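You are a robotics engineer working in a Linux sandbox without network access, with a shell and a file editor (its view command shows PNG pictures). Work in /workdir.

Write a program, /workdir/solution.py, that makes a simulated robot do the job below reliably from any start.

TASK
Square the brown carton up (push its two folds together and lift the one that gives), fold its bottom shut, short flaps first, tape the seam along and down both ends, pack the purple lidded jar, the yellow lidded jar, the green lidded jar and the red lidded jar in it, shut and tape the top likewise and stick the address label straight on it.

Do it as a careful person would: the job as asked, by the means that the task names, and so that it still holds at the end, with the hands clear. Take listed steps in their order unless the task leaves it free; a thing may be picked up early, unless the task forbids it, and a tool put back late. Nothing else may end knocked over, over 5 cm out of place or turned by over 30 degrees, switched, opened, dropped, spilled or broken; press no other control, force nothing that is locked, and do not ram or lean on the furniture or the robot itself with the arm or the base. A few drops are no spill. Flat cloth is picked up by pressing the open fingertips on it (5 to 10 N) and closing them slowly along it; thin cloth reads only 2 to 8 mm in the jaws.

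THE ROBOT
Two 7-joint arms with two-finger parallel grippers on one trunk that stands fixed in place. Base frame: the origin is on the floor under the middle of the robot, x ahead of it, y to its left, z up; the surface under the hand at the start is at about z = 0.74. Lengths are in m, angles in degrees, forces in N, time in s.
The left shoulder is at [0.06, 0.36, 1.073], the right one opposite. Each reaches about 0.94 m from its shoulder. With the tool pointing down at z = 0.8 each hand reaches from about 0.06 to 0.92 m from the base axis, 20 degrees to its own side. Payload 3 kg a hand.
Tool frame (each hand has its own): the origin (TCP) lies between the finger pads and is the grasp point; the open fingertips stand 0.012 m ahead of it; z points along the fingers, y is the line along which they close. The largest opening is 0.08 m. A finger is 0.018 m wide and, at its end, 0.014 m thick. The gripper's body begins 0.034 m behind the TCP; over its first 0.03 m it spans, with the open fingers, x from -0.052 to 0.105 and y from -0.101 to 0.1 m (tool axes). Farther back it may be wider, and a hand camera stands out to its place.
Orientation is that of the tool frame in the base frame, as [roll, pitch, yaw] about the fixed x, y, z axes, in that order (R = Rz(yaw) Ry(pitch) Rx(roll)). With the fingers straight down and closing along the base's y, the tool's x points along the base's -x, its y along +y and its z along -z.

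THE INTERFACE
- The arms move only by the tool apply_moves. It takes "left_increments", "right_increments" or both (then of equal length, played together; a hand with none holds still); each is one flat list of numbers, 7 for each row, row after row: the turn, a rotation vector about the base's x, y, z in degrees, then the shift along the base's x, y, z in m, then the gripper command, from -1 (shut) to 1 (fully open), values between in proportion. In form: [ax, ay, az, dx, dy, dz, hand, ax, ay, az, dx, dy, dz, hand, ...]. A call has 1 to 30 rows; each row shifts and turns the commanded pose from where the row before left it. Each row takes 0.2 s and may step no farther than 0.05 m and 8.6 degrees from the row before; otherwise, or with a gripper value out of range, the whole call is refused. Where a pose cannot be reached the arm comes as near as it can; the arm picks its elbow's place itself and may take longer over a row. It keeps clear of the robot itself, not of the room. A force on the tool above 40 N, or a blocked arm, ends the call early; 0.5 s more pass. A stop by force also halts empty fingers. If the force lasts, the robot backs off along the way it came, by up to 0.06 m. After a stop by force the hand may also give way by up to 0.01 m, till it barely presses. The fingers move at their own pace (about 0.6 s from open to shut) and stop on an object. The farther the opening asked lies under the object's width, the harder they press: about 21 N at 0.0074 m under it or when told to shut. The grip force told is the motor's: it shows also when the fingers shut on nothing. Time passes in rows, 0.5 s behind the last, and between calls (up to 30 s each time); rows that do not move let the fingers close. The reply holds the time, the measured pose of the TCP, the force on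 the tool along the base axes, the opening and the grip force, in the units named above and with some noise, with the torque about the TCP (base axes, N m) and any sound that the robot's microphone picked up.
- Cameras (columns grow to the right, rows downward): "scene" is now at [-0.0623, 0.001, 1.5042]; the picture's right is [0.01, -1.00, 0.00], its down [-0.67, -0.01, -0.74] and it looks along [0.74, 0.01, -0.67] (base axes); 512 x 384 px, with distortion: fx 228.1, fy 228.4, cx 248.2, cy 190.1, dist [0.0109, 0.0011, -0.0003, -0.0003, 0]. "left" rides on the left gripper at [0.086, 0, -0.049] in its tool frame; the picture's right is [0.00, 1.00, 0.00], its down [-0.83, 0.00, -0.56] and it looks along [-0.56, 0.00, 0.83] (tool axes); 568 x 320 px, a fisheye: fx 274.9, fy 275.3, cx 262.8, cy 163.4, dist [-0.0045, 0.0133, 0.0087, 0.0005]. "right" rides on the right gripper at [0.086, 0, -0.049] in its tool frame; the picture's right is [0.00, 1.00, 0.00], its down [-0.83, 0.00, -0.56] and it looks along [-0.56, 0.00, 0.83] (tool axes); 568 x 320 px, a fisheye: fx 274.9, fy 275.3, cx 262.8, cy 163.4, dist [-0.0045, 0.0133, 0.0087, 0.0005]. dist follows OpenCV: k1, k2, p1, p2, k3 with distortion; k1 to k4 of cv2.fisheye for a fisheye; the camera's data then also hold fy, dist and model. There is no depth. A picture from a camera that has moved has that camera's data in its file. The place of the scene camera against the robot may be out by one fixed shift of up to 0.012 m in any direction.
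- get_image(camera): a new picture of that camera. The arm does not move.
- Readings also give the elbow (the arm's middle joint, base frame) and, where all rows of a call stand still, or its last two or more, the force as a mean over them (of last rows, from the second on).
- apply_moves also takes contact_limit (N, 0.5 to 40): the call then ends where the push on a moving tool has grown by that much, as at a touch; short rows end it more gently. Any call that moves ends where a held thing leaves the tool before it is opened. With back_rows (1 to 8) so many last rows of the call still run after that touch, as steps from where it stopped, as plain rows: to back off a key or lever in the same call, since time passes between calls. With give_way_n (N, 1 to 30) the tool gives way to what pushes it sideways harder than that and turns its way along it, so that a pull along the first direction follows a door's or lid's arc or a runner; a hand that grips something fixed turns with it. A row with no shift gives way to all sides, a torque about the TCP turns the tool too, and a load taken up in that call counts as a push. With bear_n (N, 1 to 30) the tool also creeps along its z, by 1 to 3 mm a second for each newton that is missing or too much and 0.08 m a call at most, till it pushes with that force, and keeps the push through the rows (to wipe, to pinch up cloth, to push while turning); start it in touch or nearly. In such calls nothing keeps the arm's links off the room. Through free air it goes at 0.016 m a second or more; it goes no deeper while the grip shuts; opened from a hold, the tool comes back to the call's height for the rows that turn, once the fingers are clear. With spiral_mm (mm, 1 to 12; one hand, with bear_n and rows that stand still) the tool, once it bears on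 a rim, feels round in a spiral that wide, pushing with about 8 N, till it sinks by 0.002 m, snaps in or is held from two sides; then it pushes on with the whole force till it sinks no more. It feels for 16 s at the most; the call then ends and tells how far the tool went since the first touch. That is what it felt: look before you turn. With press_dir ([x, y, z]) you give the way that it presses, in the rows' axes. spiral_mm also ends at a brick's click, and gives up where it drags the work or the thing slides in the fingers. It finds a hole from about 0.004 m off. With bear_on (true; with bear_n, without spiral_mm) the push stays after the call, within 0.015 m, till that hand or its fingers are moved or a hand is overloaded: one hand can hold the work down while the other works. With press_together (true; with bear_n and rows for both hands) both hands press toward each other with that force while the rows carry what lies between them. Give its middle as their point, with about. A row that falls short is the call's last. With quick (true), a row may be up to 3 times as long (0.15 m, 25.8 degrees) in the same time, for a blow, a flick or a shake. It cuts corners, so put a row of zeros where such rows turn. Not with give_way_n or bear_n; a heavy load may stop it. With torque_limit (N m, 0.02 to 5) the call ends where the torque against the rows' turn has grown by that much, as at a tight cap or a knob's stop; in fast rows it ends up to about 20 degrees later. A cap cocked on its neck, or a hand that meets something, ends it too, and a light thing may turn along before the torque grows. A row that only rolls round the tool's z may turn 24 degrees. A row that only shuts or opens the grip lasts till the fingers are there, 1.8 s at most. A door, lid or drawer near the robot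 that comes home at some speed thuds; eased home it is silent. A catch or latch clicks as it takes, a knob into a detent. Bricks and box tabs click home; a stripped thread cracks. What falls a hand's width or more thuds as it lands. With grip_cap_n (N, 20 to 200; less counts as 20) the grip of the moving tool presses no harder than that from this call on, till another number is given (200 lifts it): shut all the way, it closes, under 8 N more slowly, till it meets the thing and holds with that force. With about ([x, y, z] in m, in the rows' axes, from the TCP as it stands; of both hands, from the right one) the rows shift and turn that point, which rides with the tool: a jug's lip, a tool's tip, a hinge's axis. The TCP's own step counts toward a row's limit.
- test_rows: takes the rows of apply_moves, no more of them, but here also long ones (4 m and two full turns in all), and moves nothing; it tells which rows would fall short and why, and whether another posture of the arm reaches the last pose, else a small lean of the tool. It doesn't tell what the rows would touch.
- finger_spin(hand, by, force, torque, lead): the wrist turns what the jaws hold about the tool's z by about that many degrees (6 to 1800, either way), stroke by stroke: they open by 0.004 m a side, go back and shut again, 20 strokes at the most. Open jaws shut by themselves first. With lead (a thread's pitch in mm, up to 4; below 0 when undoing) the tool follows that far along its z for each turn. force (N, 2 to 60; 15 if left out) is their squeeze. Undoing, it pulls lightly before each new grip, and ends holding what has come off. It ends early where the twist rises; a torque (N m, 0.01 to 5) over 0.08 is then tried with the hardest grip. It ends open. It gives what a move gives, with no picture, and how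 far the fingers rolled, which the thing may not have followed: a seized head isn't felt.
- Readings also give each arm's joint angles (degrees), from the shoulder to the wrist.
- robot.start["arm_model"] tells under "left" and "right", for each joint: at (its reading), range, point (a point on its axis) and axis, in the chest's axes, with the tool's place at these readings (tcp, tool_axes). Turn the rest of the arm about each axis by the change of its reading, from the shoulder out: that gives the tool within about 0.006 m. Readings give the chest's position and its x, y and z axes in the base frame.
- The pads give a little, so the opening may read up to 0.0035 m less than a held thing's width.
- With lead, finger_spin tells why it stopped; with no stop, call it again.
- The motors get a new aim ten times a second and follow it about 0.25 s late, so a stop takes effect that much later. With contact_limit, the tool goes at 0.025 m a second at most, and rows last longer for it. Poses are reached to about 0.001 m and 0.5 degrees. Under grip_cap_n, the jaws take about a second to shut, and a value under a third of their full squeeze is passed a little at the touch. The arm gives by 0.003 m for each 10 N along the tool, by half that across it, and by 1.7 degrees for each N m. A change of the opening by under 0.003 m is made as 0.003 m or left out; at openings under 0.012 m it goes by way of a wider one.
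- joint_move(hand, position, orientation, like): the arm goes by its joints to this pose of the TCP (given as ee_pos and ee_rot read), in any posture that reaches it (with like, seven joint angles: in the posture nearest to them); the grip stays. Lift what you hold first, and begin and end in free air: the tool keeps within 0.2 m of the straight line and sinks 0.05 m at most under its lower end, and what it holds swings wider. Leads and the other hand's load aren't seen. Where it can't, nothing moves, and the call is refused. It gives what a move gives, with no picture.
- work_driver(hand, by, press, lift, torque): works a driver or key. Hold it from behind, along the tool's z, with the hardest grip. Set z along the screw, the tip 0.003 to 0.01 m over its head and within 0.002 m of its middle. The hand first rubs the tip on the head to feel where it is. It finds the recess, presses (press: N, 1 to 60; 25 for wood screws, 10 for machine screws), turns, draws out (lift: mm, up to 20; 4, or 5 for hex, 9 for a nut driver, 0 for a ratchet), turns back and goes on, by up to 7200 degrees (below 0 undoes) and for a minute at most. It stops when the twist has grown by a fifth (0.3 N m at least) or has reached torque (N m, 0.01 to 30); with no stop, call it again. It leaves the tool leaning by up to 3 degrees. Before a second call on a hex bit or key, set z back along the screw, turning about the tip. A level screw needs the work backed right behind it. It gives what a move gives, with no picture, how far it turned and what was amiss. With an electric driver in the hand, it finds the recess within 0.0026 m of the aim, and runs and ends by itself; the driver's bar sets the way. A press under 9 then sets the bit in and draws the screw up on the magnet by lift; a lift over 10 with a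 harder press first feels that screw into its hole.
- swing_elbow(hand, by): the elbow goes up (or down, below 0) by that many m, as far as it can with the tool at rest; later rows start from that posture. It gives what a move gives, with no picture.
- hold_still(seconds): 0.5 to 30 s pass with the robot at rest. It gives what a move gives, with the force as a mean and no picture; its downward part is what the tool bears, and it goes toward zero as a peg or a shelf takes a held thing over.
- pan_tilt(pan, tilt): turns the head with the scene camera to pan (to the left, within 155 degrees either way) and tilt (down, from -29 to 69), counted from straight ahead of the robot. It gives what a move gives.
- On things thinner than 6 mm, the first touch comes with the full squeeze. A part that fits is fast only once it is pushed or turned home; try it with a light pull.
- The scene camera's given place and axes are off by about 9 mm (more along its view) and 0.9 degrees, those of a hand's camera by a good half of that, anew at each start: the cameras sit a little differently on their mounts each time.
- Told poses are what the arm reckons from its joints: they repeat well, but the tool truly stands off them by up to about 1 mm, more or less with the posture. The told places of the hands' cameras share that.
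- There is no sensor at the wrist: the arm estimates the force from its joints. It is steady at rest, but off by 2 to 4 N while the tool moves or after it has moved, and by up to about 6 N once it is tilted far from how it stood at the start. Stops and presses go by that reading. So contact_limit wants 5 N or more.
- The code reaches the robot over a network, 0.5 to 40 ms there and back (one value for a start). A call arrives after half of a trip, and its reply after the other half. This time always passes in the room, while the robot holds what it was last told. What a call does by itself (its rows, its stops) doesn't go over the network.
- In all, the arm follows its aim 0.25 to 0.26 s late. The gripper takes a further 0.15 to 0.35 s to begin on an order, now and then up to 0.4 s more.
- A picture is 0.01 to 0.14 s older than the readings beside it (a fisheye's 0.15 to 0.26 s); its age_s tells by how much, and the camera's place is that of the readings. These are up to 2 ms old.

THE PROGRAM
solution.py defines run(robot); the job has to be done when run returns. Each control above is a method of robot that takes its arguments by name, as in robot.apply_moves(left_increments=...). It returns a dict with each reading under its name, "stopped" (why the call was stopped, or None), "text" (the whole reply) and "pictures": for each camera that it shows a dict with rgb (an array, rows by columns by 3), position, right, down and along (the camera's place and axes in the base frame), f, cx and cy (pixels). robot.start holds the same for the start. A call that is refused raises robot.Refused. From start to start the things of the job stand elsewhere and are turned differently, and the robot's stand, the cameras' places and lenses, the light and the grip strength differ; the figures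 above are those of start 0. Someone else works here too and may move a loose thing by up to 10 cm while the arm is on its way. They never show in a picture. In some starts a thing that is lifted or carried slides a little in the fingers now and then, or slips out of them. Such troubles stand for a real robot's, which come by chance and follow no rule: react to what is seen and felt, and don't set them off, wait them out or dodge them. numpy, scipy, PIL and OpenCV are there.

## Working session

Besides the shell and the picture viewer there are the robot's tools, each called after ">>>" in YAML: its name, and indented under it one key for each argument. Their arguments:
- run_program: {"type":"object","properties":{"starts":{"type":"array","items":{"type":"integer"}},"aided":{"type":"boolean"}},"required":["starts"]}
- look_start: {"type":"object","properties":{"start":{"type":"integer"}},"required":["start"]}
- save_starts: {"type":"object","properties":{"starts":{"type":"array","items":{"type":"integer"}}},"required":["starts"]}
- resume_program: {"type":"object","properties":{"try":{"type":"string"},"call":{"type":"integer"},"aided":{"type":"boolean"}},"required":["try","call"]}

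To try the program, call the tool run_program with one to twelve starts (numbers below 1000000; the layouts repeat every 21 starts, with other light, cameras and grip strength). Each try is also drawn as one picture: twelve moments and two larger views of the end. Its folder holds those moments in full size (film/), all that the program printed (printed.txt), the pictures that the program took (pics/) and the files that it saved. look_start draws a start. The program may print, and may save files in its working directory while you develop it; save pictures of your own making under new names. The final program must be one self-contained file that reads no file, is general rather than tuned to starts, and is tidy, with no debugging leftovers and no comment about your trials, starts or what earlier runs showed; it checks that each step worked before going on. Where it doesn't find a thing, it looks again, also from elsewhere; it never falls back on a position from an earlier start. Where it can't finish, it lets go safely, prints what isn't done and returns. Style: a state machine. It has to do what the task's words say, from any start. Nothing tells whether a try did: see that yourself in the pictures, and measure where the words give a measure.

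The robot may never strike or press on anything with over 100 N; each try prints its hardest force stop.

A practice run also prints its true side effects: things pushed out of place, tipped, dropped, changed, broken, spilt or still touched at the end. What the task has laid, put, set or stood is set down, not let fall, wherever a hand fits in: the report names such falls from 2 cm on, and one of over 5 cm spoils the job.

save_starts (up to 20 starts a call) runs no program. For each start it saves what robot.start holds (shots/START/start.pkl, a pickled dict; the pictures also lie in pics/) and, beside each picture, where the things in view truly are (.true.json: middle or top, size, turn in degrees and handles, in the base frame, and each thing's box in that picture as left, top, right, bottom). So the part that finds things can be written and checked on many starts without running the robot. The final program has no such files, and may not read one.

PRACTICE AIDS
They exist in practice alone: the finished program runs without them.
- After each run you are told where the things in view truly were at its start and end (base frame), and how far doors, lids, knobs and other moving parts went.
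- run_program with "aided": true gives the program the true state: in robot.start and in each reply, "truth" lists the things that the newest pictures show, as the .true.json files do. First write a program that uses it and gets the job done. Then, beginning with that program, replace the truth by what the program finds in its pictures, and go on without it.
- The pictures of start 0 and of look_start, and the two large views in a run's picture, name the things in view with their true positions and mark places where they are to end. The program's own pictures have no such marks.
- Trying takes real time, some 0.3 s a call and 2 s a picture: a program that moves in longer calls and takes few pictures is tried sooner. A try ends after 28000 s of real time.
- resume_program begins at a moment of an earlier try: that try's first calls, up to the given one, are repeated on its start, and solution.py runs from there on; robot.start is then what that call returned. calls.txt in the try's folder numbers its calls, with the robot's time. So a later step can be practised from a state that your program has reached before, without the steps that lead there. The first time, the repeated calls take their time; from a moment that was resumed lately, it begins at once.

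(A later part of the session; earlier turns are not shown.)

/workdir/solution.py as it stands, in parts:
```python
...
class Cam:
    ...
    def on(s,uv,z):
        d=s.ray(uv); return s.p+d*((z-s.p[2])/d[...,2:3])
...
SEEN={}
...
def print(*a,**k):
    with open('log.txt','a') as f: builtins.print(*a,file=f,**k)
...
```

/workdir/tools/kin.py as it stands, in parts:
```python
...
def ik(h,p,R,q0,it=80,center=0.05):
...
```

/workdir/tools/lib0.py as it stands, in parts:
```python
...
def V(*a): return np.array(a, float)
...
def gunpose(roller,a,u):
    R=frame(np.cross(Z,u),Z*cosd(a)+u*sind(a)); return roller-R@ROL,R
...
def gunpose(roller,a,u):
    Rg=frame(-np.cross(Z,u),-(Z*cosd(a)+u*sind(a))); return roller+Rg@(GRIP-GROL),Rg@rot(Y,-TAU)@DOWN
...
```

View /workdir/tmp/a.png

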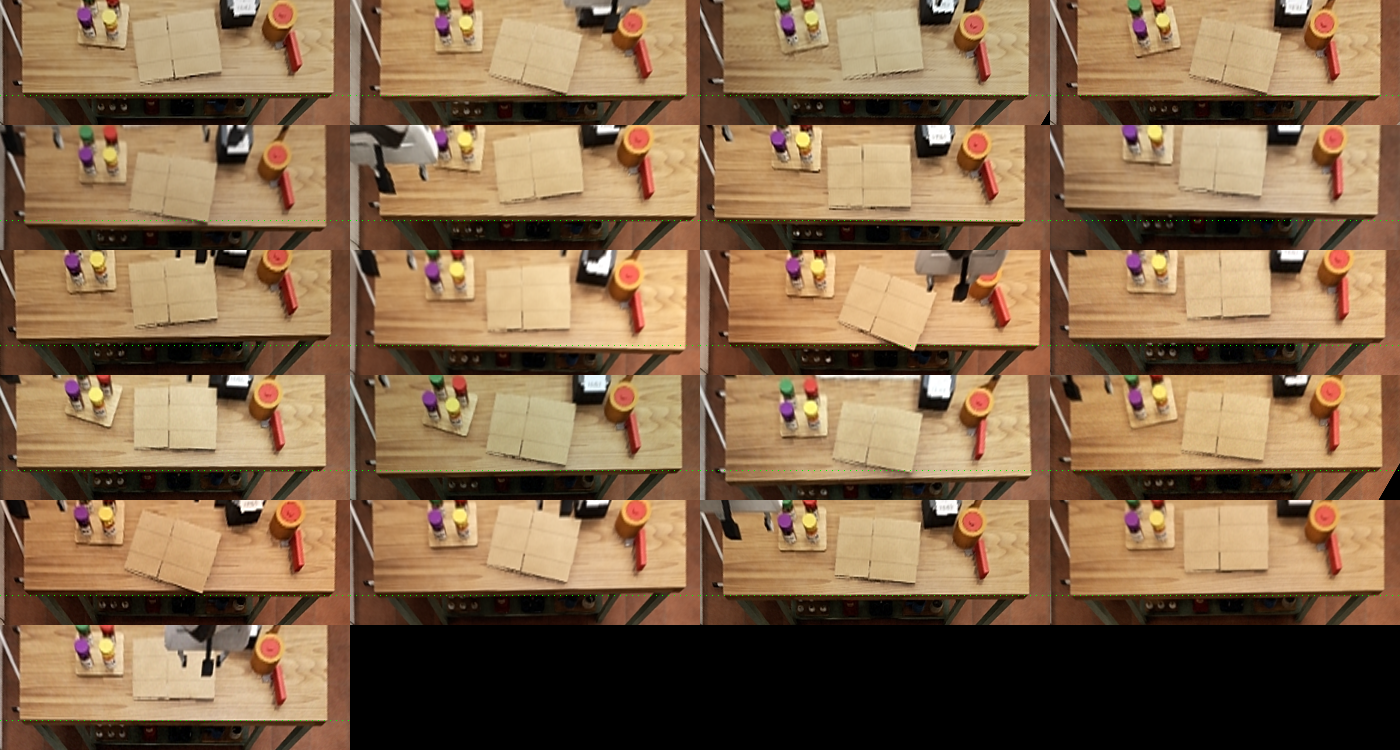

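```bash
mkdir -p /workdir/src && cd /workdir && cat > src/a_base.py <<'E'
"""Erects a flat carton, tapes its bottom, packs four jars, tapes its top and labels it."""
import math

import cv2
import numpy as np
from scipy.optimize import least_squares
from scipy.spatial.transform import Rotation

# ---------------------------------------------------------------- geometry

X, Y, Z = np.eye(3)
HANDS = ("left", "right")
SIDE = {"left": 1, "right": -1}
OPEN, SHUT = 1.0, -1.0

TABLE = 0.74            # height of the table top
TIP = 0.012             # the fingertips stand this far ahead of the TCP
FINGER_HALF = 0.009     # half the width of a finger
FINGER_THICK = 0.014


def vec(*values):
    return np.array(values, float)


def unit(v):
    return np.asarray(v, float) / np.linalg.norm(v)


def sind(angle):
    return math.sin(math.radians(angle))


def cosd(angle):
    return math.cos(math.radians(angle))


def rot(axis, angle):
    return Rotation.from_rotvec(unit(axis) * math.radians(angle)).as_matrix()


def heading(angle):
    return vec(cosd(angle), sind(angle), 0)


def level(point, z):
    return vec(point[0], point[1], z)


def frame(z, x):
    """Tool orientation with the fingers along z and the camera toward x."""
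    z = unit(z)
    x = unit(x - z * np.dot(x, z))
    return np.column_stack([x, np.cross(z, x), z])


def leaning(outward, lean):
    """Fingers down, with the hand leaning to the side that its camera is on."""
    return frame(-Z * cosd(lean) - outward * sind(lean), outward)


def opening(gap):
    """The gripper command for a gap between the fingers."""
    return gap / 0.04 - 1


DOWN = frame(-Z, -X)


class Setback(Exception):
    """A step did not have its effect."""


# ---------------------------------------------------------------- arms


class Arms:
    """Moves the hands through waypoints (position, orientation, grip); None keeps a value."""

    def __init__(self, robot):
        self.robot = robot
        self.reading = dict(robot.start)
        self.aim = {h: self.pose(h) for h in HANDS}
        self.grip = {h: float(np.clip(opening(self.gap(h)), SHUT, OPEN)) for h in HANDS}
        self.sounds = []

    def pose(self, hand):
        turn = Rotation.from_euler("xyz", self.reading[hand + "_ee_rot"], degrees=True)
        return vec(*self.reading[hand + "_ee_pos"]), turn.as_matrix()

    def force(self, hand):
        return vec(*self.reading[hand + "_wrist_force"])

    def torque(self, hand):
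        return vec(*self.reading[hand + "_wrist_torque"])

    def gap(self, hand):
        return self.reading[hand + "_finger_gap"]

    def call(self, control, **arguments):
        reply = getattr(self.robot, control)(**arguments)
        self.reading.update(reply)
        self.sounds += [line for line in reply["text"].splitlines() if line.startswith("heard")]
        return reply

    def heard(self, sound):
        return any(sound in line for line in self.sounds)

    def wait(self, seconds):
        self.call("hold_still", seconds=seconds)

    def go(self, left=None, right=None, step=0.04, turn=7.0, **options):
        """Returns True if the hands got through, False if a contact stopped them."""
        paths = {h: [w] if isinstance(w, tuple) else w for h, w in zip(HANDS, (left, right)) if w}
        rows, ends = self._rows(paths, step, turn)
        count = len(next(iter(rows.values())))
        for first in range(0, count, 30):
            part = {h + "_increments": np.ravel(rows[h][first:first + 30]).tolist() for h in rows}
            reply = self.call("apply_moves", **part, **options)
            short = [h for h in rows for line in reply["text"].splitlines()
                     if line.startswith(h) and "reach" in line]
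            for h in rows:
                self.grip[h] = rows[h][min(first + 30, count) - 1][6]
            if reply["stopped"] or short:
                for h in rows:
                    self.aim[h] = self.pose(h)
                if reply["stopped"] and "contact_limit" in options:
                    return False
                raise Setback(reply["stopped"] or f"the {short[0]} hand fell short of its aim")
        for h in rows:
            self.aim[h] = ends[h][:2]
        return True

    def _rows(self, paths, step, turn):
        rows = {h: [] for h in paths}
        now = {h: (*self.aim[h], self.grip[h]) for h in paths}
        for i in range(max(map(len, paths.values()))):
            legs, count = {}, 1
            for h, path in paths.items():
                given = (path[i] if i < len(path) else ()) + (None,) * 3
                goal = tuple(old if new is None else new for old, new in zip(now[h], given))
                shift = goal[0] - now[h][0]
                spin = Rotation.from_matrix(goal[1] @ now[h][1].T).as_rotvec(degrees=True)
                count = max(count, math.ceil(np.linalg.norm(shift) / step - 1e-6),
                            math.ceil(np.linalg.norm(spin) / turn - 1e-6))
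                legs[h], now[h] = (spin, shift), goal
            for h, (spin, shift) in legs.items():
                rows[h] += [[*(spin / count), *(shift / count), float(now[h][2])]] * count
        return rows, now

    def move(self, hand, path, **options):
        return self.go(**{hand: path}, **options)

    def both(self, path_of, **options):
        return self.go(**{h: path_of(h) for h in HANDS}, **options)

    def shifted(self, hand, by):
        return (self.aim[hand][0] + by,)

    def set_grip(self, hand, grip):
        self.move(hand, [(None, None, grip)] * 4)

    def swing(self, hand, position, orientation, like):
        """Goes by the joints, into the posture nearest to `like`."""
        angles = Rotation.from_matrix(orientation).as_euler("xyz", degrees=True)
        reply = self.call("joint_move", hand=hand, position=position.tolist(),
                          orientation=angles.tolist(), like=list(like))
        self.aim[hand] = self.pose(hand) if reply["stopped"] else (position, orientation)
        if reply["stopped"]:
            raise Setback(reply["stopped"])


# ---------------------------------------------------------------- the things

CARD = 0.0036           # thickness of the board
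HALF_LENGTH = 0.0968    # from the carton's middle to a short flap's hinge
HALF_WIDTH = 0.0718     # from the carton's middle to a long flap's hinge
WALL = 0.101
FLAP = 0.07
LONG_FLAP = {"left": "left", "right": "right"}      # the flaps that each hand works
SHORT_FLAP = {"left": "near", "right": "far"}


class Flat:
    """The carton on its side; the middle of its lowest long wall is at `middle`."""

    def __init__(self, middle, yaw, angle=2.0):
        self.middle, self.yaw, self.angle = level(middle, 0), yaw, angle
        self.turn = rot(Z, yaw)

    def at(self, x, y, z):
        """x runs along the tube from the bottom flaps to the top flaps, y toward the left fold."""
        return self.middle + self.turn @ vec(x, y, z)


class Carton:
    """The standing carton: u runs along its seam, away from the robot, and v to the left of it."""

    def __init__(self, middle, yaw, upright, skew=0.0, flaps=None):
        self.yaw, self.upright, self.skew = yaw, upright, skew
        self.lid = level(middle, TABLE + WALL + CARD + (0 if upright else 0.0687))
        self.u, self.v = heading(yaw), heading(yaw + 90)
        self.flaps = dict(flaps or {"left": 0.0, "right": 0.0, "near": 0.0, "far": 0.0})

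    def at(self, u, v, z):
        """A point measured from the middle of the shut upper face."""
        return self.lid + u * self.u + v * self.v + z * Z

    def hinge(self, flap):
        """The middle of an upper flap's hinge, and the way outward from its wall."""
        outward = {"left": self.v, "right": -self.v, "far": self.u, "near": -self.u}[flap]
        if flap in ("left", "right"):
            return self.lid + HALF_WIDTH * outward - CARD / 2 * Z, outward
        return self.lid + HALF_LENGTH * outward - 1.5 * CARD * Z, outward

    def on_flap(self, flap, angle, radius, face, lean, clear=0.0):
        """Fingertip on the outer (+1) or inner (-1) face of a flap; angles count inward from upright."""
        hinge, outward = self.hinge(flap)
        along = cosd(angle) * Z - sind(angle) * outward
        normal = cosd(angle) * outward + sind(angle) * Z
        tool = leaning(outward, lean)
        return hinge + radius * along + face * (0.011 + clear) * normal - 0.003 * tool[:, 2], tool

    def at_rim(self, flap, angle, lap, lean, clear=0.0):
        """The finger's side against the free edge of a splayed flap, its tip `lap` below that edge."""
        hinge, outward = self.hinge(flap)
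        tool = leaning(outward, lean)
        rim = hinge + FLAP * (cosd(angle) * Z - sind(angle) * outward)
        return rim + (FINGER_HALF + 0.0015 + clear) * tool[:, 0] + (lap - TIP) * tool[:, 2], tool


GUN_HOLD = vec(-0.048, -0.017, -0.003)      # points of the tape gun, from its middle, as it lies
GUN_ROLLER = vec(0.141, -0.050, 0.0)
ROLLER_RADIUS = 0.0125
JAR_RADIUS, JAR_HEIGHT = 0.026, 0.064
JARS = ("purple", "yellow", "green", "red")
LABEL_LENGTH, LABEL_WIDTH = 0.114, 0.076
E
cat > src/dev.py <<'E'


# ================================================================ DEV HARNESS (never in the final program)
import sys, pickle, base64, builtins, inspect, json, time


def log(*a):
    with open('log.txt', 'a') as f:
        builtins.print(*a, file=f)


def r1(a, n=1):
    return [round(float(x), n) for x in a]


class Proxy:
    """counts and logs the calls; keeps the truth"""

    def __init__(s, robot, first):
        s.r, s.n, s.start, s.Refused = robot, first, robot.start, robot.Refused
        s.things = {t['name']: t for t in robot.start.get('truth') or []}
        s.fresh = set()
        s.job = None

    def __getattr__(s, name):
        def f(**kw):
            where = [f'{x.function}:{x.lineno}' for x in inspect.stack(0)[1:8]
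                     if x.function not in ('call', 'go', 'move', 'both', 'f', 'run', 'set_grip', 'swing', 'wait', 'shoot', 'work')][:1]
            s.n += 1
            try:
                r = getattr(s.r, name)(**kw)
            except s.r.Refused as e:
                log(s.n, name, where, 'REFUSED', e)
                raise
            for t in r.get('truth') or []:
                s.things[t['name']] = t
                s.fresh.add(t['name'])
            if name == 'get_image':
                p = dict(r['pictures'][kw['camera']])
                rec = dict(n=s.n, cam=kw['camera'], pic=p, truth=r.get('truth'), where=where, state=s.job and s.job.state,
                           reading={k: v for k, v in r.items() if k not in ('pictures', 'truth', 'text')})
                rec['pic']['rgb'] = cv2.imencode('.png', np.ascontiguousarray(p['rgb']))[1].tobytes()
                if KEEP:
                    pickle.dump(rec, open(f'view_{s.n:04d}.pkl', 'wb'))
                return r
            hs = [h for h in HANDS if h + '_increments' in kw or kw.get('hand') == h] or HANDS
            line = f"{s.n} t{r['time']:.0f} {where[0] if where else name}"
            for h in hs:
                line += (f" |{h[0].upper()} {r1(1000 * vec(*r[h + '_ee_pos']), None)} F{r1(r[h + '_wrist_force'])} g{r[h + '_finger_gap'] * 1000:.1f}")
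                q = r[h + '_joint angles']
                m = np.minimum(np.array(q) - [-164, -99, -164, 6, -164, -33, -209], np.array([164, 99, 164, 174, 164, 179, 119]) - q)
                if VERBOSE or m.min() < 12:
                    line += f" q{r1(q, None)}"
                tq = vec(*r[h + '_wrist_torque'])
                if np.abs(tq).max() > 0.5:
                    line += f" T{r1(tq, 2)}"
            line = line.replace(', ', ',')
            for l in r['text'].splitlines():
                if l.startswith('heard') or 'reach' in l:
                    line += ' >> ' + l[:150]
            if r['stopped']:
                line += ' STOP ' + str(r['stopped'])
            log(line)
            return r
        return f


def abbreviate(P, names):
    c = P.things.get('brown carton', {})
    s = f"c={c.get('centre')} yaw={c.get('yaw')} tilt={c.get('tilt')} "
    s += ' '.join(''.join(w[0] if w != 'back' else 'k' for w in n.split()[2:]) + '=' + str(round(t['now']))
                  for n, t in sorted(P.things.items()) if 'now' in t and 'carton' in n and n in names)
    return s


class TruthEyes:
    def __init__(s, arms):
        s.arms = arms

    def look(s, *cams):
        P = s.arms.robot
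        P.fresh = set()
        for c in cams:
            s.arms.call('get_image', camera=c)
        return P.things

    def need(s, names, *cams):
        T = s.look(*cams)
        miss = [n for n in names if n not in s.arms.robot.fresh]
        if miss:
            fresh = s.arms.robot.fresh
            s.look('scene')
            s.arms.robot.fresh |= fresh
            miss = [n for n in names if n not in s.arms.robot.fresh]
            if miss:
                log('   stale', miss)
        return T

    def table_edge(s):
        return 0.55

    def flat(s, guess=None):
        T = s.need(['brown carton'], 'left', 'right')
        log('   FLAT', abbreviate(s.arms.robot, s.arms.robot.fresh))
        c = T['brown carton']
        return Flat(c['centre'], c['yaw'] + 90, 180 - T['brown carton back wall']['now'])

    def carton(s, guess):
        walls = ['brown carton', 'brown carton back wall', 'brown carton left wall', 'brown carton right wall']
        T = s.need(walls, 'left', 'right')
        f, k, l, r = (vec(*T[n]['centre']) for n in walls)
        mid = (f + k + l + r) / 4
        u = unit(level(r - l, 0)); u *= np.sign(u @ guess.u)
        w = unit(level(k - f, 0)); w *= np.sign(w @ guess.v)
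        yaw = math.degrees(math.atan2(u[1], u[0]))
        skew = math.degrees(math.atan2(w[1], w[0])) - 90 - yaw
        c = Carton(mid, yaw, guess.upright, skew)
        for name, p in zip(('front', 'back', 'left', 'right'), (f, k, l, r)):
            key = ('left' if (p - mid) @ c.v > 0 else 'right') if name in ('front', 'back') else ('far' if (p - mid) @ c.u > 0 else 'near')
            c.flaps[key] = T.get(f"brown carton {name} {'top' if guess.upright else 'bottom'} flap", {}).get('now', 0)
        log(f"   CARTON {r1(mid * 1000)} yaw {yaw:.1f} skew {skew:.1f} tilt {T['brown carton']['tilt']}", {k: round(v) for k, v in c.flaps.items()})
        return c

    def thing(s, name, cam):
        t = s.need([name], cam)[name]
        log('   SEEN', name, t['centre'], t['yaw'], t['tilt'])
        return vec(*t['centre']), t['yaw']

    def gun(s, guess=None):
        return s.thing('red tape gun', 'right')

    def jar(s, colour, guess=None):
        return s.thing(colour + ' lidded jar', 'left')[0]

    def label(s, guess=None):
        p, yaw = s.thing('address label', 'right')
        return p, yaw + 90


def snapshot(job):
    A = job.arms
    keep = {k: v for k, v in job.__dict__.items() if k not in ('arms', 'eyes')}
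    eyes = {k: v for k, v in job.eyes.__dict__.items() if k not in ('arms', 'real')}
    def plain(v):
        if isinstance(v, (Flat, Carton)):
            return ('__obj__', type(v).__name__, v.__dict__)
        return v
    pickle.dump(dict(n=A.robot.n, job={k: plain(v) for k, v in keep.items()}, eyes={k: plain(v) for k, v in eyes.items()},
                     aim=A.aim, grip=A.grip, things=A.robot.things), open(f'snap_{A.robot.n:04d}_{job.state}.pkl', 'wb'))


def restore(job, S):
    def rich(v):
        if isinstance(v, tuple) and len(v) == 3 and isinstance(v[0], str) and v[0] == '__obj__':
            o = object.__new__(globals()[v[1]]); o.__dict__.update(v[2]); return o
        return v
    job.__dict__.update({k: rich(v) for k, v in S['job'].items()})
    job.eyes.__dict__.update({k: rich(v) for k, v in S['eyes'].items()})
    job.arms.aim, job.arms.grip = S['aim'], S['grip']
    job.arms.robot.things = {**S['things'], **job.arms.robot.things}


class Halt(BaseException):
    pass


def run(robot):
    S = pickle.loads(base64.b64decode(SNAP)) if SNAP else None
    P = Proxy(robot, S['n'] if S else 0)
    job = Job(P)
    P.job = job
    if EYES:
        job.eyes = globals()[EYES](job.arms)
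    if S:
        restore(job, S)
    if BEGIN:
        job.state = BEGIN
    step = job.step
    def stepped():
        log(f'== {job.state} (after call {P.n})')
        snapshot(job)
        if job.state == UNTIL:
            raise Halt
        try:
            return step()
        except Setback as e:
            log('SETBACK', job.state, e)
            if STRICT:
                job.arms.call('get_image', camera='left'); job.arms.call('get_image', camera='right'); job.arms.call('get_image', camera='scene')
                raise Halt
            raise
    job.step = stepped
    try:
        job.work()
    except Halt:
        pass
    except Exception:
        import traceback
        log(traceback.format_exc())
        raise
E
cat > tools/build.py <<'E'
#!/usr/bin/env python3
"""build.py [final] [from=RUN:STATE[:k]] [until=STATE] [begin=STATE] [eyes=TruthEyes] [v=1] [strict=0] [keep=0] [x=extra.py]"""
import sys,glob,base64,os
os.chdir('/workdir')
o=dict(a.split('=',1) if '=' in a else (a,'1') for a in sys.argv[1:])
src=''.join(open(f).read() for f in sorted(glob.glob('src/[a-z]_*.py')))
if 'final' not in o:
    snap=''
    if 'from' in o:
        r,st,*k=o['from'].split(':'); d=glob.glob(f'runs/{int(r):03d}_*')[0]
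        fs=sorted(glob.glob(f'{d}/**/snap_*_{st}.pkl',recursive=True)); f=fs[int(k[0]) if k else 0]
        snap=base64.b64encode(open(f,'rb').read()).decode(); print('resume',os.path.basename(d),'call',int(os.path.basename(f).split('_')[1]))
    src+=open('src/dev.py').read()
    for x in o.get('x','').split(','):
        if x: src+='\n'+open(x).read()
    src+=f"\nSNAP={snap!r}\nUNTIL={o.get('until')!r}\nBEGIN={o.get('begin')!r}\nEYES={o.get('eyes','TruthEyes')!r}\nVERBOSE={int(o.get('v',0))}\nSTRICT={int(o.get('strict',1))}\nKEEP={int(o.get('keep',1))}\n"
open('solution.py','w').write(src)
compile(src,'solution.py','exec')
E
chmod +x tools/build.py; head -5 runs/029_start19/calls.txt; tail -3 runs/029_start19/calls.txt; ls runs/029_start19; cat exp/e22.py
```

```text
1 2.3 s apply_moves
2 3.2 s apply_moves
3 4.4 s apply_moves
4 6.3 s apply_moves
5 9.1 s apply_moves
184 228.7 s apply_moves
185 229.4 s apply_moves
186 231.5 s apply_moves
calls.txt
film
film.png
log.txt
pics
printed.txt
solution.py
def run(robot):
    b=Bot(robot); b.grip={'left':0.0,'right':-1}
    C=V(0.6595,-0.037,0.9133); u=rot(Z,-39)@X; v=np.cross(Z,u)
    W=0.0986+0.0125
    def gp(uu,zz,a): return gunpose(C+uu*u+zz*Z,a,u)
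    b.go(right=gp(W+0.03,-0.05,45))
    for A in (0,12,24):
        b.go(right=gp(W+0.03,-0.055,A)); 
        for d in (0.008,0.002,0,-0.002,-0.004,-0.006,-0.009,-0.012):
            r=b.go(right=gp(W+d,-0.055,A),step=0.004); gq(b,u,(A,d)); snd(r)
            if 'rip' in r['text'].split('heard')[-1] and 'heard' in r['text']: return
        r=b.go(right=gp(W-0.010,-0.02,A),step=0.005); gq(b,u,'up'); snd(r)
        if 'heard' in r['text']: return
        b.go(right=gp(W+0.03,-0.02,A),step=0.01)
```

```bash
cd /workdir; grep -c get_image runs/029_start19/calls.txt; cat tmp/k2.py; cat runs/029_start19/log.txt; cat runs/028_start19/log.txt | cut -c1-200
```

```text
77
import sys; sys.path.insert(0,'tools')
from kin import *
np.set_printoptions(precision=0,suppress=True,linewidth=160)
def ikn(h,p,R,q0):
    return ik(h,p,R,q0,it=40,center=0.03)
def path(C,d,A):
    u=rot(Z,-d)@X; W=0.111
    pts=[(W+.015,-0.05,A),(W,0,A),(0.09,0.0125,25),(0.03,0.0125,20),(-0.03,0.0125,5),(-0.09,0.0125,-15),(-0.105,0.008,-35),(-W,0,-55),(-W,-0.065,-55),(-W,-0.065,-33)]
    return [gunpose(C+a*u+z*Z,al,u) for a,z,al in pts]
for cx,cy in ((0.65,-0.04),(0.65,-0.10),(0.68,-0.10)):
  for d in (0,10,20,30):
    for zt in (0.913,0.849):
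        q=V(-6,52,10,72,90,56,103); out=[]
        for i,(p,R) in enumerate(path(V(cx,cy,zt),d,35)):
            q,e=ikn('right',p,R,q); out.append((q.copy(),e))
        print(cx,cy,d,zt,'far',out[0][0],round(out[0][1],3),'near',out[8][0],round(out[8][1],3))
   (0, 0.008) Fu 0.4 Fv -4.2 Fz -7.9 Tu 0.74 Tv 0.30 gap 0.0221 err [-0.1 -0.7 -0.5] q7 48.9
   (0, 0.002) Fu 0.5 Fv -4.2 Fz -7.6 Tu 0.76 Tv 0.32 gap 0.0221 err [ 0.   0.1 -1.3] q7 48.2
   (0, 0) Fu -0.1 Fv -4.0 Fz -8.2 Tu 0.76 Tv 0.37 gap 0.0221 err [ 1.1 -0.5 -0.5] q7 48.2
   (0, -0.002) Fu 1.1 Fv -4.2 Fz -8.2 Tu 0.78 Tv 0.10 gap 0.0221 err [ 1.  -0.8 -1.1] q7 47.4
   (0, -0.004) Fu 3.8 Fv -4.8 Fz -8.7 Tu 0.79 Tv -0.26 gap 0.0221 err [ 1.2 -1.  -0.4] q7 46.9
   (0, -0.006) Fu 4.2 Fv -4.8 Fz -8.9 Tu 0.78 Tv -0.47 gap 0.0221 err [ 2.2 -1.  -0.2] q7 46.4
   (0, -0.009) Fu 5.0 Fv -4.9 Fz -8.5 Tu 0.70 Tv -0.54 gap 0.0221 err [ 2.9 -1.1  0. ] q7 45.7
   (0, -0.012) Fu 5.5 Fv -4.1 Fz -7.9 Tu 0.80 Tv -0.60 gap 0.0223 err [ 2.8 -1.3  0. ] q7 45.2
   up Fu 3.8 Fv -4.4 Fz -9.8 Tu 0.75 Tv -0.26 gap 0.0223 err [ 2.1 -1.2  0. ] q7 51.4
   SOUND heard: rip
    Fu 0.7 Fv -3.3 Fz -0.1 Tu 0.88 Tv 1.03 gap 0.0223 err [-0.3  0.2  0.6] q7 79.7
     l [0.7096, -0.0041, 0.9284] [179.9, 39.3, 50.7] q [6, 58, 26, 58, 16, 80, -111] F [-0.4, 5.9, 16.1] T [0.23, 0.22, -0.12] 0.04
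STOP stopped in row 5 (left hand): the force on the tool passed its limit at 47 N (the readings are from after the stop); the commanded pose is now the measured one
     l [0.7107, -0.0038, 0.9285] [179.9, 39.4, 50.7] q [6, 58, 26, 57, 16, 80, -111] F [1.2, 0.8, 6.6] T [0.14, 0.08, -0.02] 0.0399
[] t=244.4 c=[0.61, -0.096, 0.861] yaw=-39.0 tilt=90 in=[0.655, -0.04, 0.906] kbf=90 ktf=-2 kw=92 fbf=90 ltf=0 lw=88 rbf=90 rtf=0 rw=88
   (-0.02, 0.008) Fu 0.5 Fv -4.3 Fz -1.9 Tu 0.96 Tv 0.55 gap 0.0223 err [0.3 0.3 0.8] q7 63.0
   SOUND heard: rip, rip
   (-0.06, 0.008) Fu 1.4 Fv -4.6 Fz 3.9 Tu 0.77 Tv 0.52 gap 0.0221 err [-0.1 -0.   3.6] q7 37.1
   SOUND heard: rip, rip
   (-0.094, 0.008) Fu 0.6 Fv -3.8 Fz 4.6 Tu 0.68 Tv -0.14 gap 0.0221 err [-0.2 -0.8  3.7] q7 0.2
   SOUND heard: rip, rip
   (-0.104, 0.007) Fu -0.2 Fv -3.5 Fz -8.3 Tu 0.73 Tv 0.29 gap 0.0221 err [ 0.3 -0.7  0.4] q7 26.7
   (-0.109, 0.002) Fu 0.1 Fv -4.3 Fz -7.5 Tu 0.88 Tv 0.30 gap 0.0221 err [-0.9 -0.1  0.1] q7 42.3
off right 0.0304 ["right hand out of reach, approached as far as the arm can: row 2 (row 2: the arm would meet the robot's body; short by 0.003 m and 1.0 degrees)"]
   (-0.10709999999999999, -0.006) Fu 0.5 Fv -3.7 Fz -8.2 Tu 0.90 Tv 0.33 gap 0.0221 err [0. 0. 0.] q7 45.8
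off right 0.0428 ["right hand out of reach, approached as far as the arm can: row 1 (row 1: the arm would meet the robot's body; short by 0.005 m and 1.0 degrees)"]
   (-0.10709999999999999, -0.02) Fu 0.4 Fv -3.9 Fz -8.3 Tu 0.90 Tv 0.35 gap 0.0221 err [0. 0. 0.] q7 45.8
off right 0.0666 ["right hand out of reach, approached as far as the arm can: row 1 (row 1: the arm would meet the robot's body; short by 0.006 m and 1.0 degrees)"]
   (-0.10709999999999999, -0.045) Fu 0.2 Fv -3.8 Fz -8.0 Tu 0.88 Tv 0.34 gap 0.0221 err [0. 0. 0.] q7 45.8
off right 0.0862 ["right hand out of reach, approached as far as the arm can: row 1 (row 1: the arm would meet the robot's body; short by 0.006 m and 1.0 degrees)"]
   (-0.10709999999999999, -0.065) Fu 0.4 Fv -3.7 Fz -8.3 Tu 0.92 Tv 0.34 gap 0.0221 err [0. 0. 0.] q7 45.8
     r [0.4761, 0.1148, 1.056] [102.5, -36.6, 121.3] q [136, 84, -89, 128, 164, 31, 46] F [-2.0, -3.1, -8.3] T [0.93, -0.32, 0.17] 0.0221
[] t=266.8 c=[0.611, -0.097, 0.861] yaw=-38.0 tilt=90 in=[0.655, -0.041, 0.906] kbf=90 ktf=-2 kw=92 fbf=90 ftf=3 ltf=0 lw=88 rbf=90 rtf=0 rw=88
off right 0.0614 ["right hand out of reach, approached as far as the arm can: row 1 (row 1: the arm would meet the robot's body; short by 0.006 m and 0.0 degrees)"]
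   (-50, 0.004) Fu 0.3 Fv -3.7 Fz -8.1 Tu 0.88 Tv 0.34 gap 0.0221 err [0. 0. 0.] q7 45.8
off right 0.053 ["right hand out of reach, approached as far as the arm can: row 1 (row 1: the arm would meet the robot's body; short by 0.005 m and 1.0 degrees)"]
   (-43, 0.004) Fu 0.1 Fv -4.2 Fz -8.0 Tu 0.86 Tv 0.35 gap 0.0221 err [0. 0. 0.] q7 45.8
off right 0.0529 ["right hand out of reach, approached as far as the arm can: row 1 (row 1: the arm would meet the robot's body; short by 0.005 m and 1.0 degrees)"]
   (-38, 0.002) Fu -0.3 Fv -3.8 Fz -7.5 Tu 0.75 Tv 0.38 gap 0.0221 err [0. 0. 0.] q7 45.7
   (-33, 0) Fu -4.4 Fv -4.9 Fz -5.8 Tu 0.65 Tv 0.56 gap 0.0221 err [-1.8  0.7  0.4] q7 70.0
   SOUND heard: snap
   (-28, -0.002) Fu -7.9 Fv -3.6 Fz -2.1 Tu 0.60 Tv 0.74 gap 0.0221 err [-4.3  0.5  1.5] q7 66.5
   (-23, -0.004) Fu -6.1 Fv -5.5 Fz -5.0 Tu 0.50 Tv 0.62 gap 0.0221 err [-2.7  0.4  0.9] q7 69.2
   (-18, -0.006) Fu -5.7 Fv -5.5 Fz -3.8 Tu 0.54 Tv 0.58 gap 0.0221 err [-1.7 -0.3  1.3] q7 71.6
[] t=274.9 c=[0.648, -0.118, 0.861] yaw=-26.0 tilt=90 in=[0.679, -0.053, 0.906] kbf=90 ktf=0 kw=92 fbf=90 ftf=1 ltf=0 rbf=90 rtf=0 rw=88
   0.02 Fu 0.2 Fv -4.7 Fz -8.7 Tu 0.86 Tv 0.32 gap 0.0221 err [ 0.8  0.1 -0.3] q7 71.5
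   0.04 Fu 0.9 Fv -4.6 Fz -7.7 Tu 0.83 Tv 0.26 gap 0.0221 err [-0.3 -0.1 -0.4] q7 72.7
   0.07 Fu 0.9 Fv -3.9 Fz -8.6 Tu 0.96 Tv 0.47 gap 0.0221 err [-0.3 -0.1  0.4] q7 74.1
[] t=278.9 c=[0.647, -0.118, 0.861] yaw=-26.0 tilt=90 in=[0.679, -0.053, 0.906] kbf=90 ktf=0 kw=92 fbf=90 ltf=0 rbf=90 rtf=0 rw=88
[] t=280.8 c=[0.647, -0.117, 0.861] yaw=-26.0 tilt=90 in=[0.679, -0.053, 0.906] kbf=90 ktf=0 kw=92 fbf=90 ltf=0 rbf=90 rtf=0 rw=88
```

```bash
cd /workdir; cat > tmp/k2.py <<'E'
import sys; sys.path.insert(0,'tools')
from kin import *
np.set_printoptions(precision=0,suppress=True,linewidth=160)
def ikn(h,p,R,q0):
    return ik(h,p,R,q0,it=40,center=0.03)
def path(C,d,A):
    u=rot(Z,-d)@X; W=0.111
    pts=[(W+.015,-0.05,A),(W,0,A),(0.09,0.0125,25),(0.03,0.0125,20),(-0.03,0.0125,5),(-0.09,0.0125,-15),(-0.105,0.008,-35),(-W,0,-50),(-W,-0.065,-50),(-W,-0.065,-30)]
    return [gunpose(C+a*u+z*Z,al,u) for a,z,al in pts]
for cx,cy in ((0.65,-0.08),(0.65,-0.12)):
  for d in (16,22):
    for zt in (0.913,0.845):
      for A in (15,25,35):
        q=V(-6,52,10,72,90,56,103); out=[]
        for i,(p,R) in enumerate(path(V(cx,cy,zt),d,A)):
            q,e=ikn('right',p,R,q); out.append((q.copy(),e))
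        print(cx,cy,d,zt,A,'far',out[0][0],round(out[0][1],3),'near',out[8][0],round(out[8][1],3))
E
python3 tmp/k2.py
```

```text
0.65 -0.08 16 0.913 15 far [-0. 49.  8. 67. 77. 66. 84.] 0.0 near [ 14.  -7.  24. 155. 149.  53. -32.] 0.0
0.65 -0.08 16 0.913 25 far [ 1. 61.  6. 50. 75. 72. 99.] 0.0 near [ 16.  -7.  22. 155. 149.  53. -33.] 0.0
0.65 -0.08 16 0.913 35 far [ -8.  73.  31.  38.  49.  69. 114.] 0.024 near [  1.  -8.  37. 155. 149.  54. -31.] 0.0
0.65 -0.08 16 0.845 15 far [-0. 55.  9. 67. 78. 65. 78.] 0.0 near [  7.   6.  28. 154. 150.  60. -43.] 0.0
0.65 -0.08 16 0.845 25 far [ 1. 68.  6. 47. 76. 71. 95.] 0.0 near [  9.   6.  26. 154. 150.  60. -43.] 0.0
0.65 -0.08 16 0.845 35 far [ -8.  78.  32.  38.  48.  68. 110.] 0.031 near [  4.   6.  31. 154. 150.  60. -44.] 0.0
0.65 -0.08 22 0.913 15 far [-2. 44. 10. 76. 81. 60. 80.] 0.0 near [  1.  -5.  40. 151. 161.  49. -38.] 0.0
0.65 -0.08 22 0.913 25 far [-2. 53.  7. 64. 79. 65. 93.] 0.0 near [  4.  -5.  38. 151. 161.  49. -38.] 0.0
0.65 -0.08 22 0.913 35 far [ -1.  65.   5.  46.  78.  71. 108.] 0.0 near [  6.  -5.  36. 151. 161.  49. -38.] 0.0
0.65 -0.08 22 0.845 15 far [-3. 50. 11. 76. 82. 59. 75.] 0.0 near [  1.  10.  38. 151. 162.  57. -50.] 0.0
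0.65 -0.08 22 0.845 25 far [-2. 59.  8. 62. 80. 65. 89.] 0.0 near [  4.   9.  36. 151. 162.  57. -49.] 0.0
0.65 -0.08 22 0.845 35 far [ -1.  73.   6.  41.  78.  71. 105.] 0.0 near [  6.   9.  34. 151. 162.  58. -49.] 0.0
0.65 -0.12 16 0.913 15 far [-3. 49.  7. 68. 77. 69. 83.] 0.0 near [ 15. -11.  17. 159. 143.  55. -30.] 0.0
0.65 -0.12 16 0.913 25 far [-2. 61.  5. 50. 75. 75. 98.] 0.0 near [ 17. -11.  15. 159. 143.  55. -30.] 0.0
0.65 -0.12 16 0.913 35 far [-11.  73.  31.  38.  49.  73. 114.] 0.023 near [  4. -12.  29. 160. 143.  57. -28.] 0.0
0.65 -0.12 16 0.845 15 far [-3. 54.  8. 67. 77. 68. 78.] 0.0 near [  8.   3.  22. 158. 144.  63. -41.] 0.0
0.65 -0.12 16 0.845 25 far [-2. 67.  6. 48. 75. 74. 94.] 0.0 near [ 10.   3.  20. 158. 145.  63. -41.] 0.0
0.65 -0.12 16 0.845 35 far [-11.  78.  31.  38.  48.  71. 109.] 0.03 near [ -2.   3.  32. 158. 144.  63. -41.] 0.0
0.65 -0.12 22 0.913 15 far [-5. 43.  9. 77. 80. 63. 80.] 0.0 near [  6.  -9.  32. 156. 155.  52. -34.] 0.0
0.65 -0.12 22 0.913 25 far [-4. 52.  6. 64. 78. 69. 93.] 0.0 near [  8.  -9.  30. 156. 155.  52. -34.] 0.0
0.65 -0.12 22 0.913 35 far [ -4.  65.   5.  46.  77.  74. 108.] 0.0 near [  9.  -9.  28. 156. 155.  52. -34.] 0.0
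0.65 -0.12 22 0.845 15 far [-5. 49.  9. 76. 81. 62. 74.] 0.0 near [  2.   5.  33. 155. 156.  60. -46.] 0.0
0.65 -0.12 22 0.845 25 far [-5. 59.  7. 62. 79. 68. 88.] 0.0 near [  4.   5.  30. 155. 156.  60. -46.] 0.0
0.65 -0.12 22 0.845 35 far [ -4.  73.   5.  41.  77.  74. 105.] 0.0 near [  6.   5.  29. 155. 157.  60. -45.] 0.0
```

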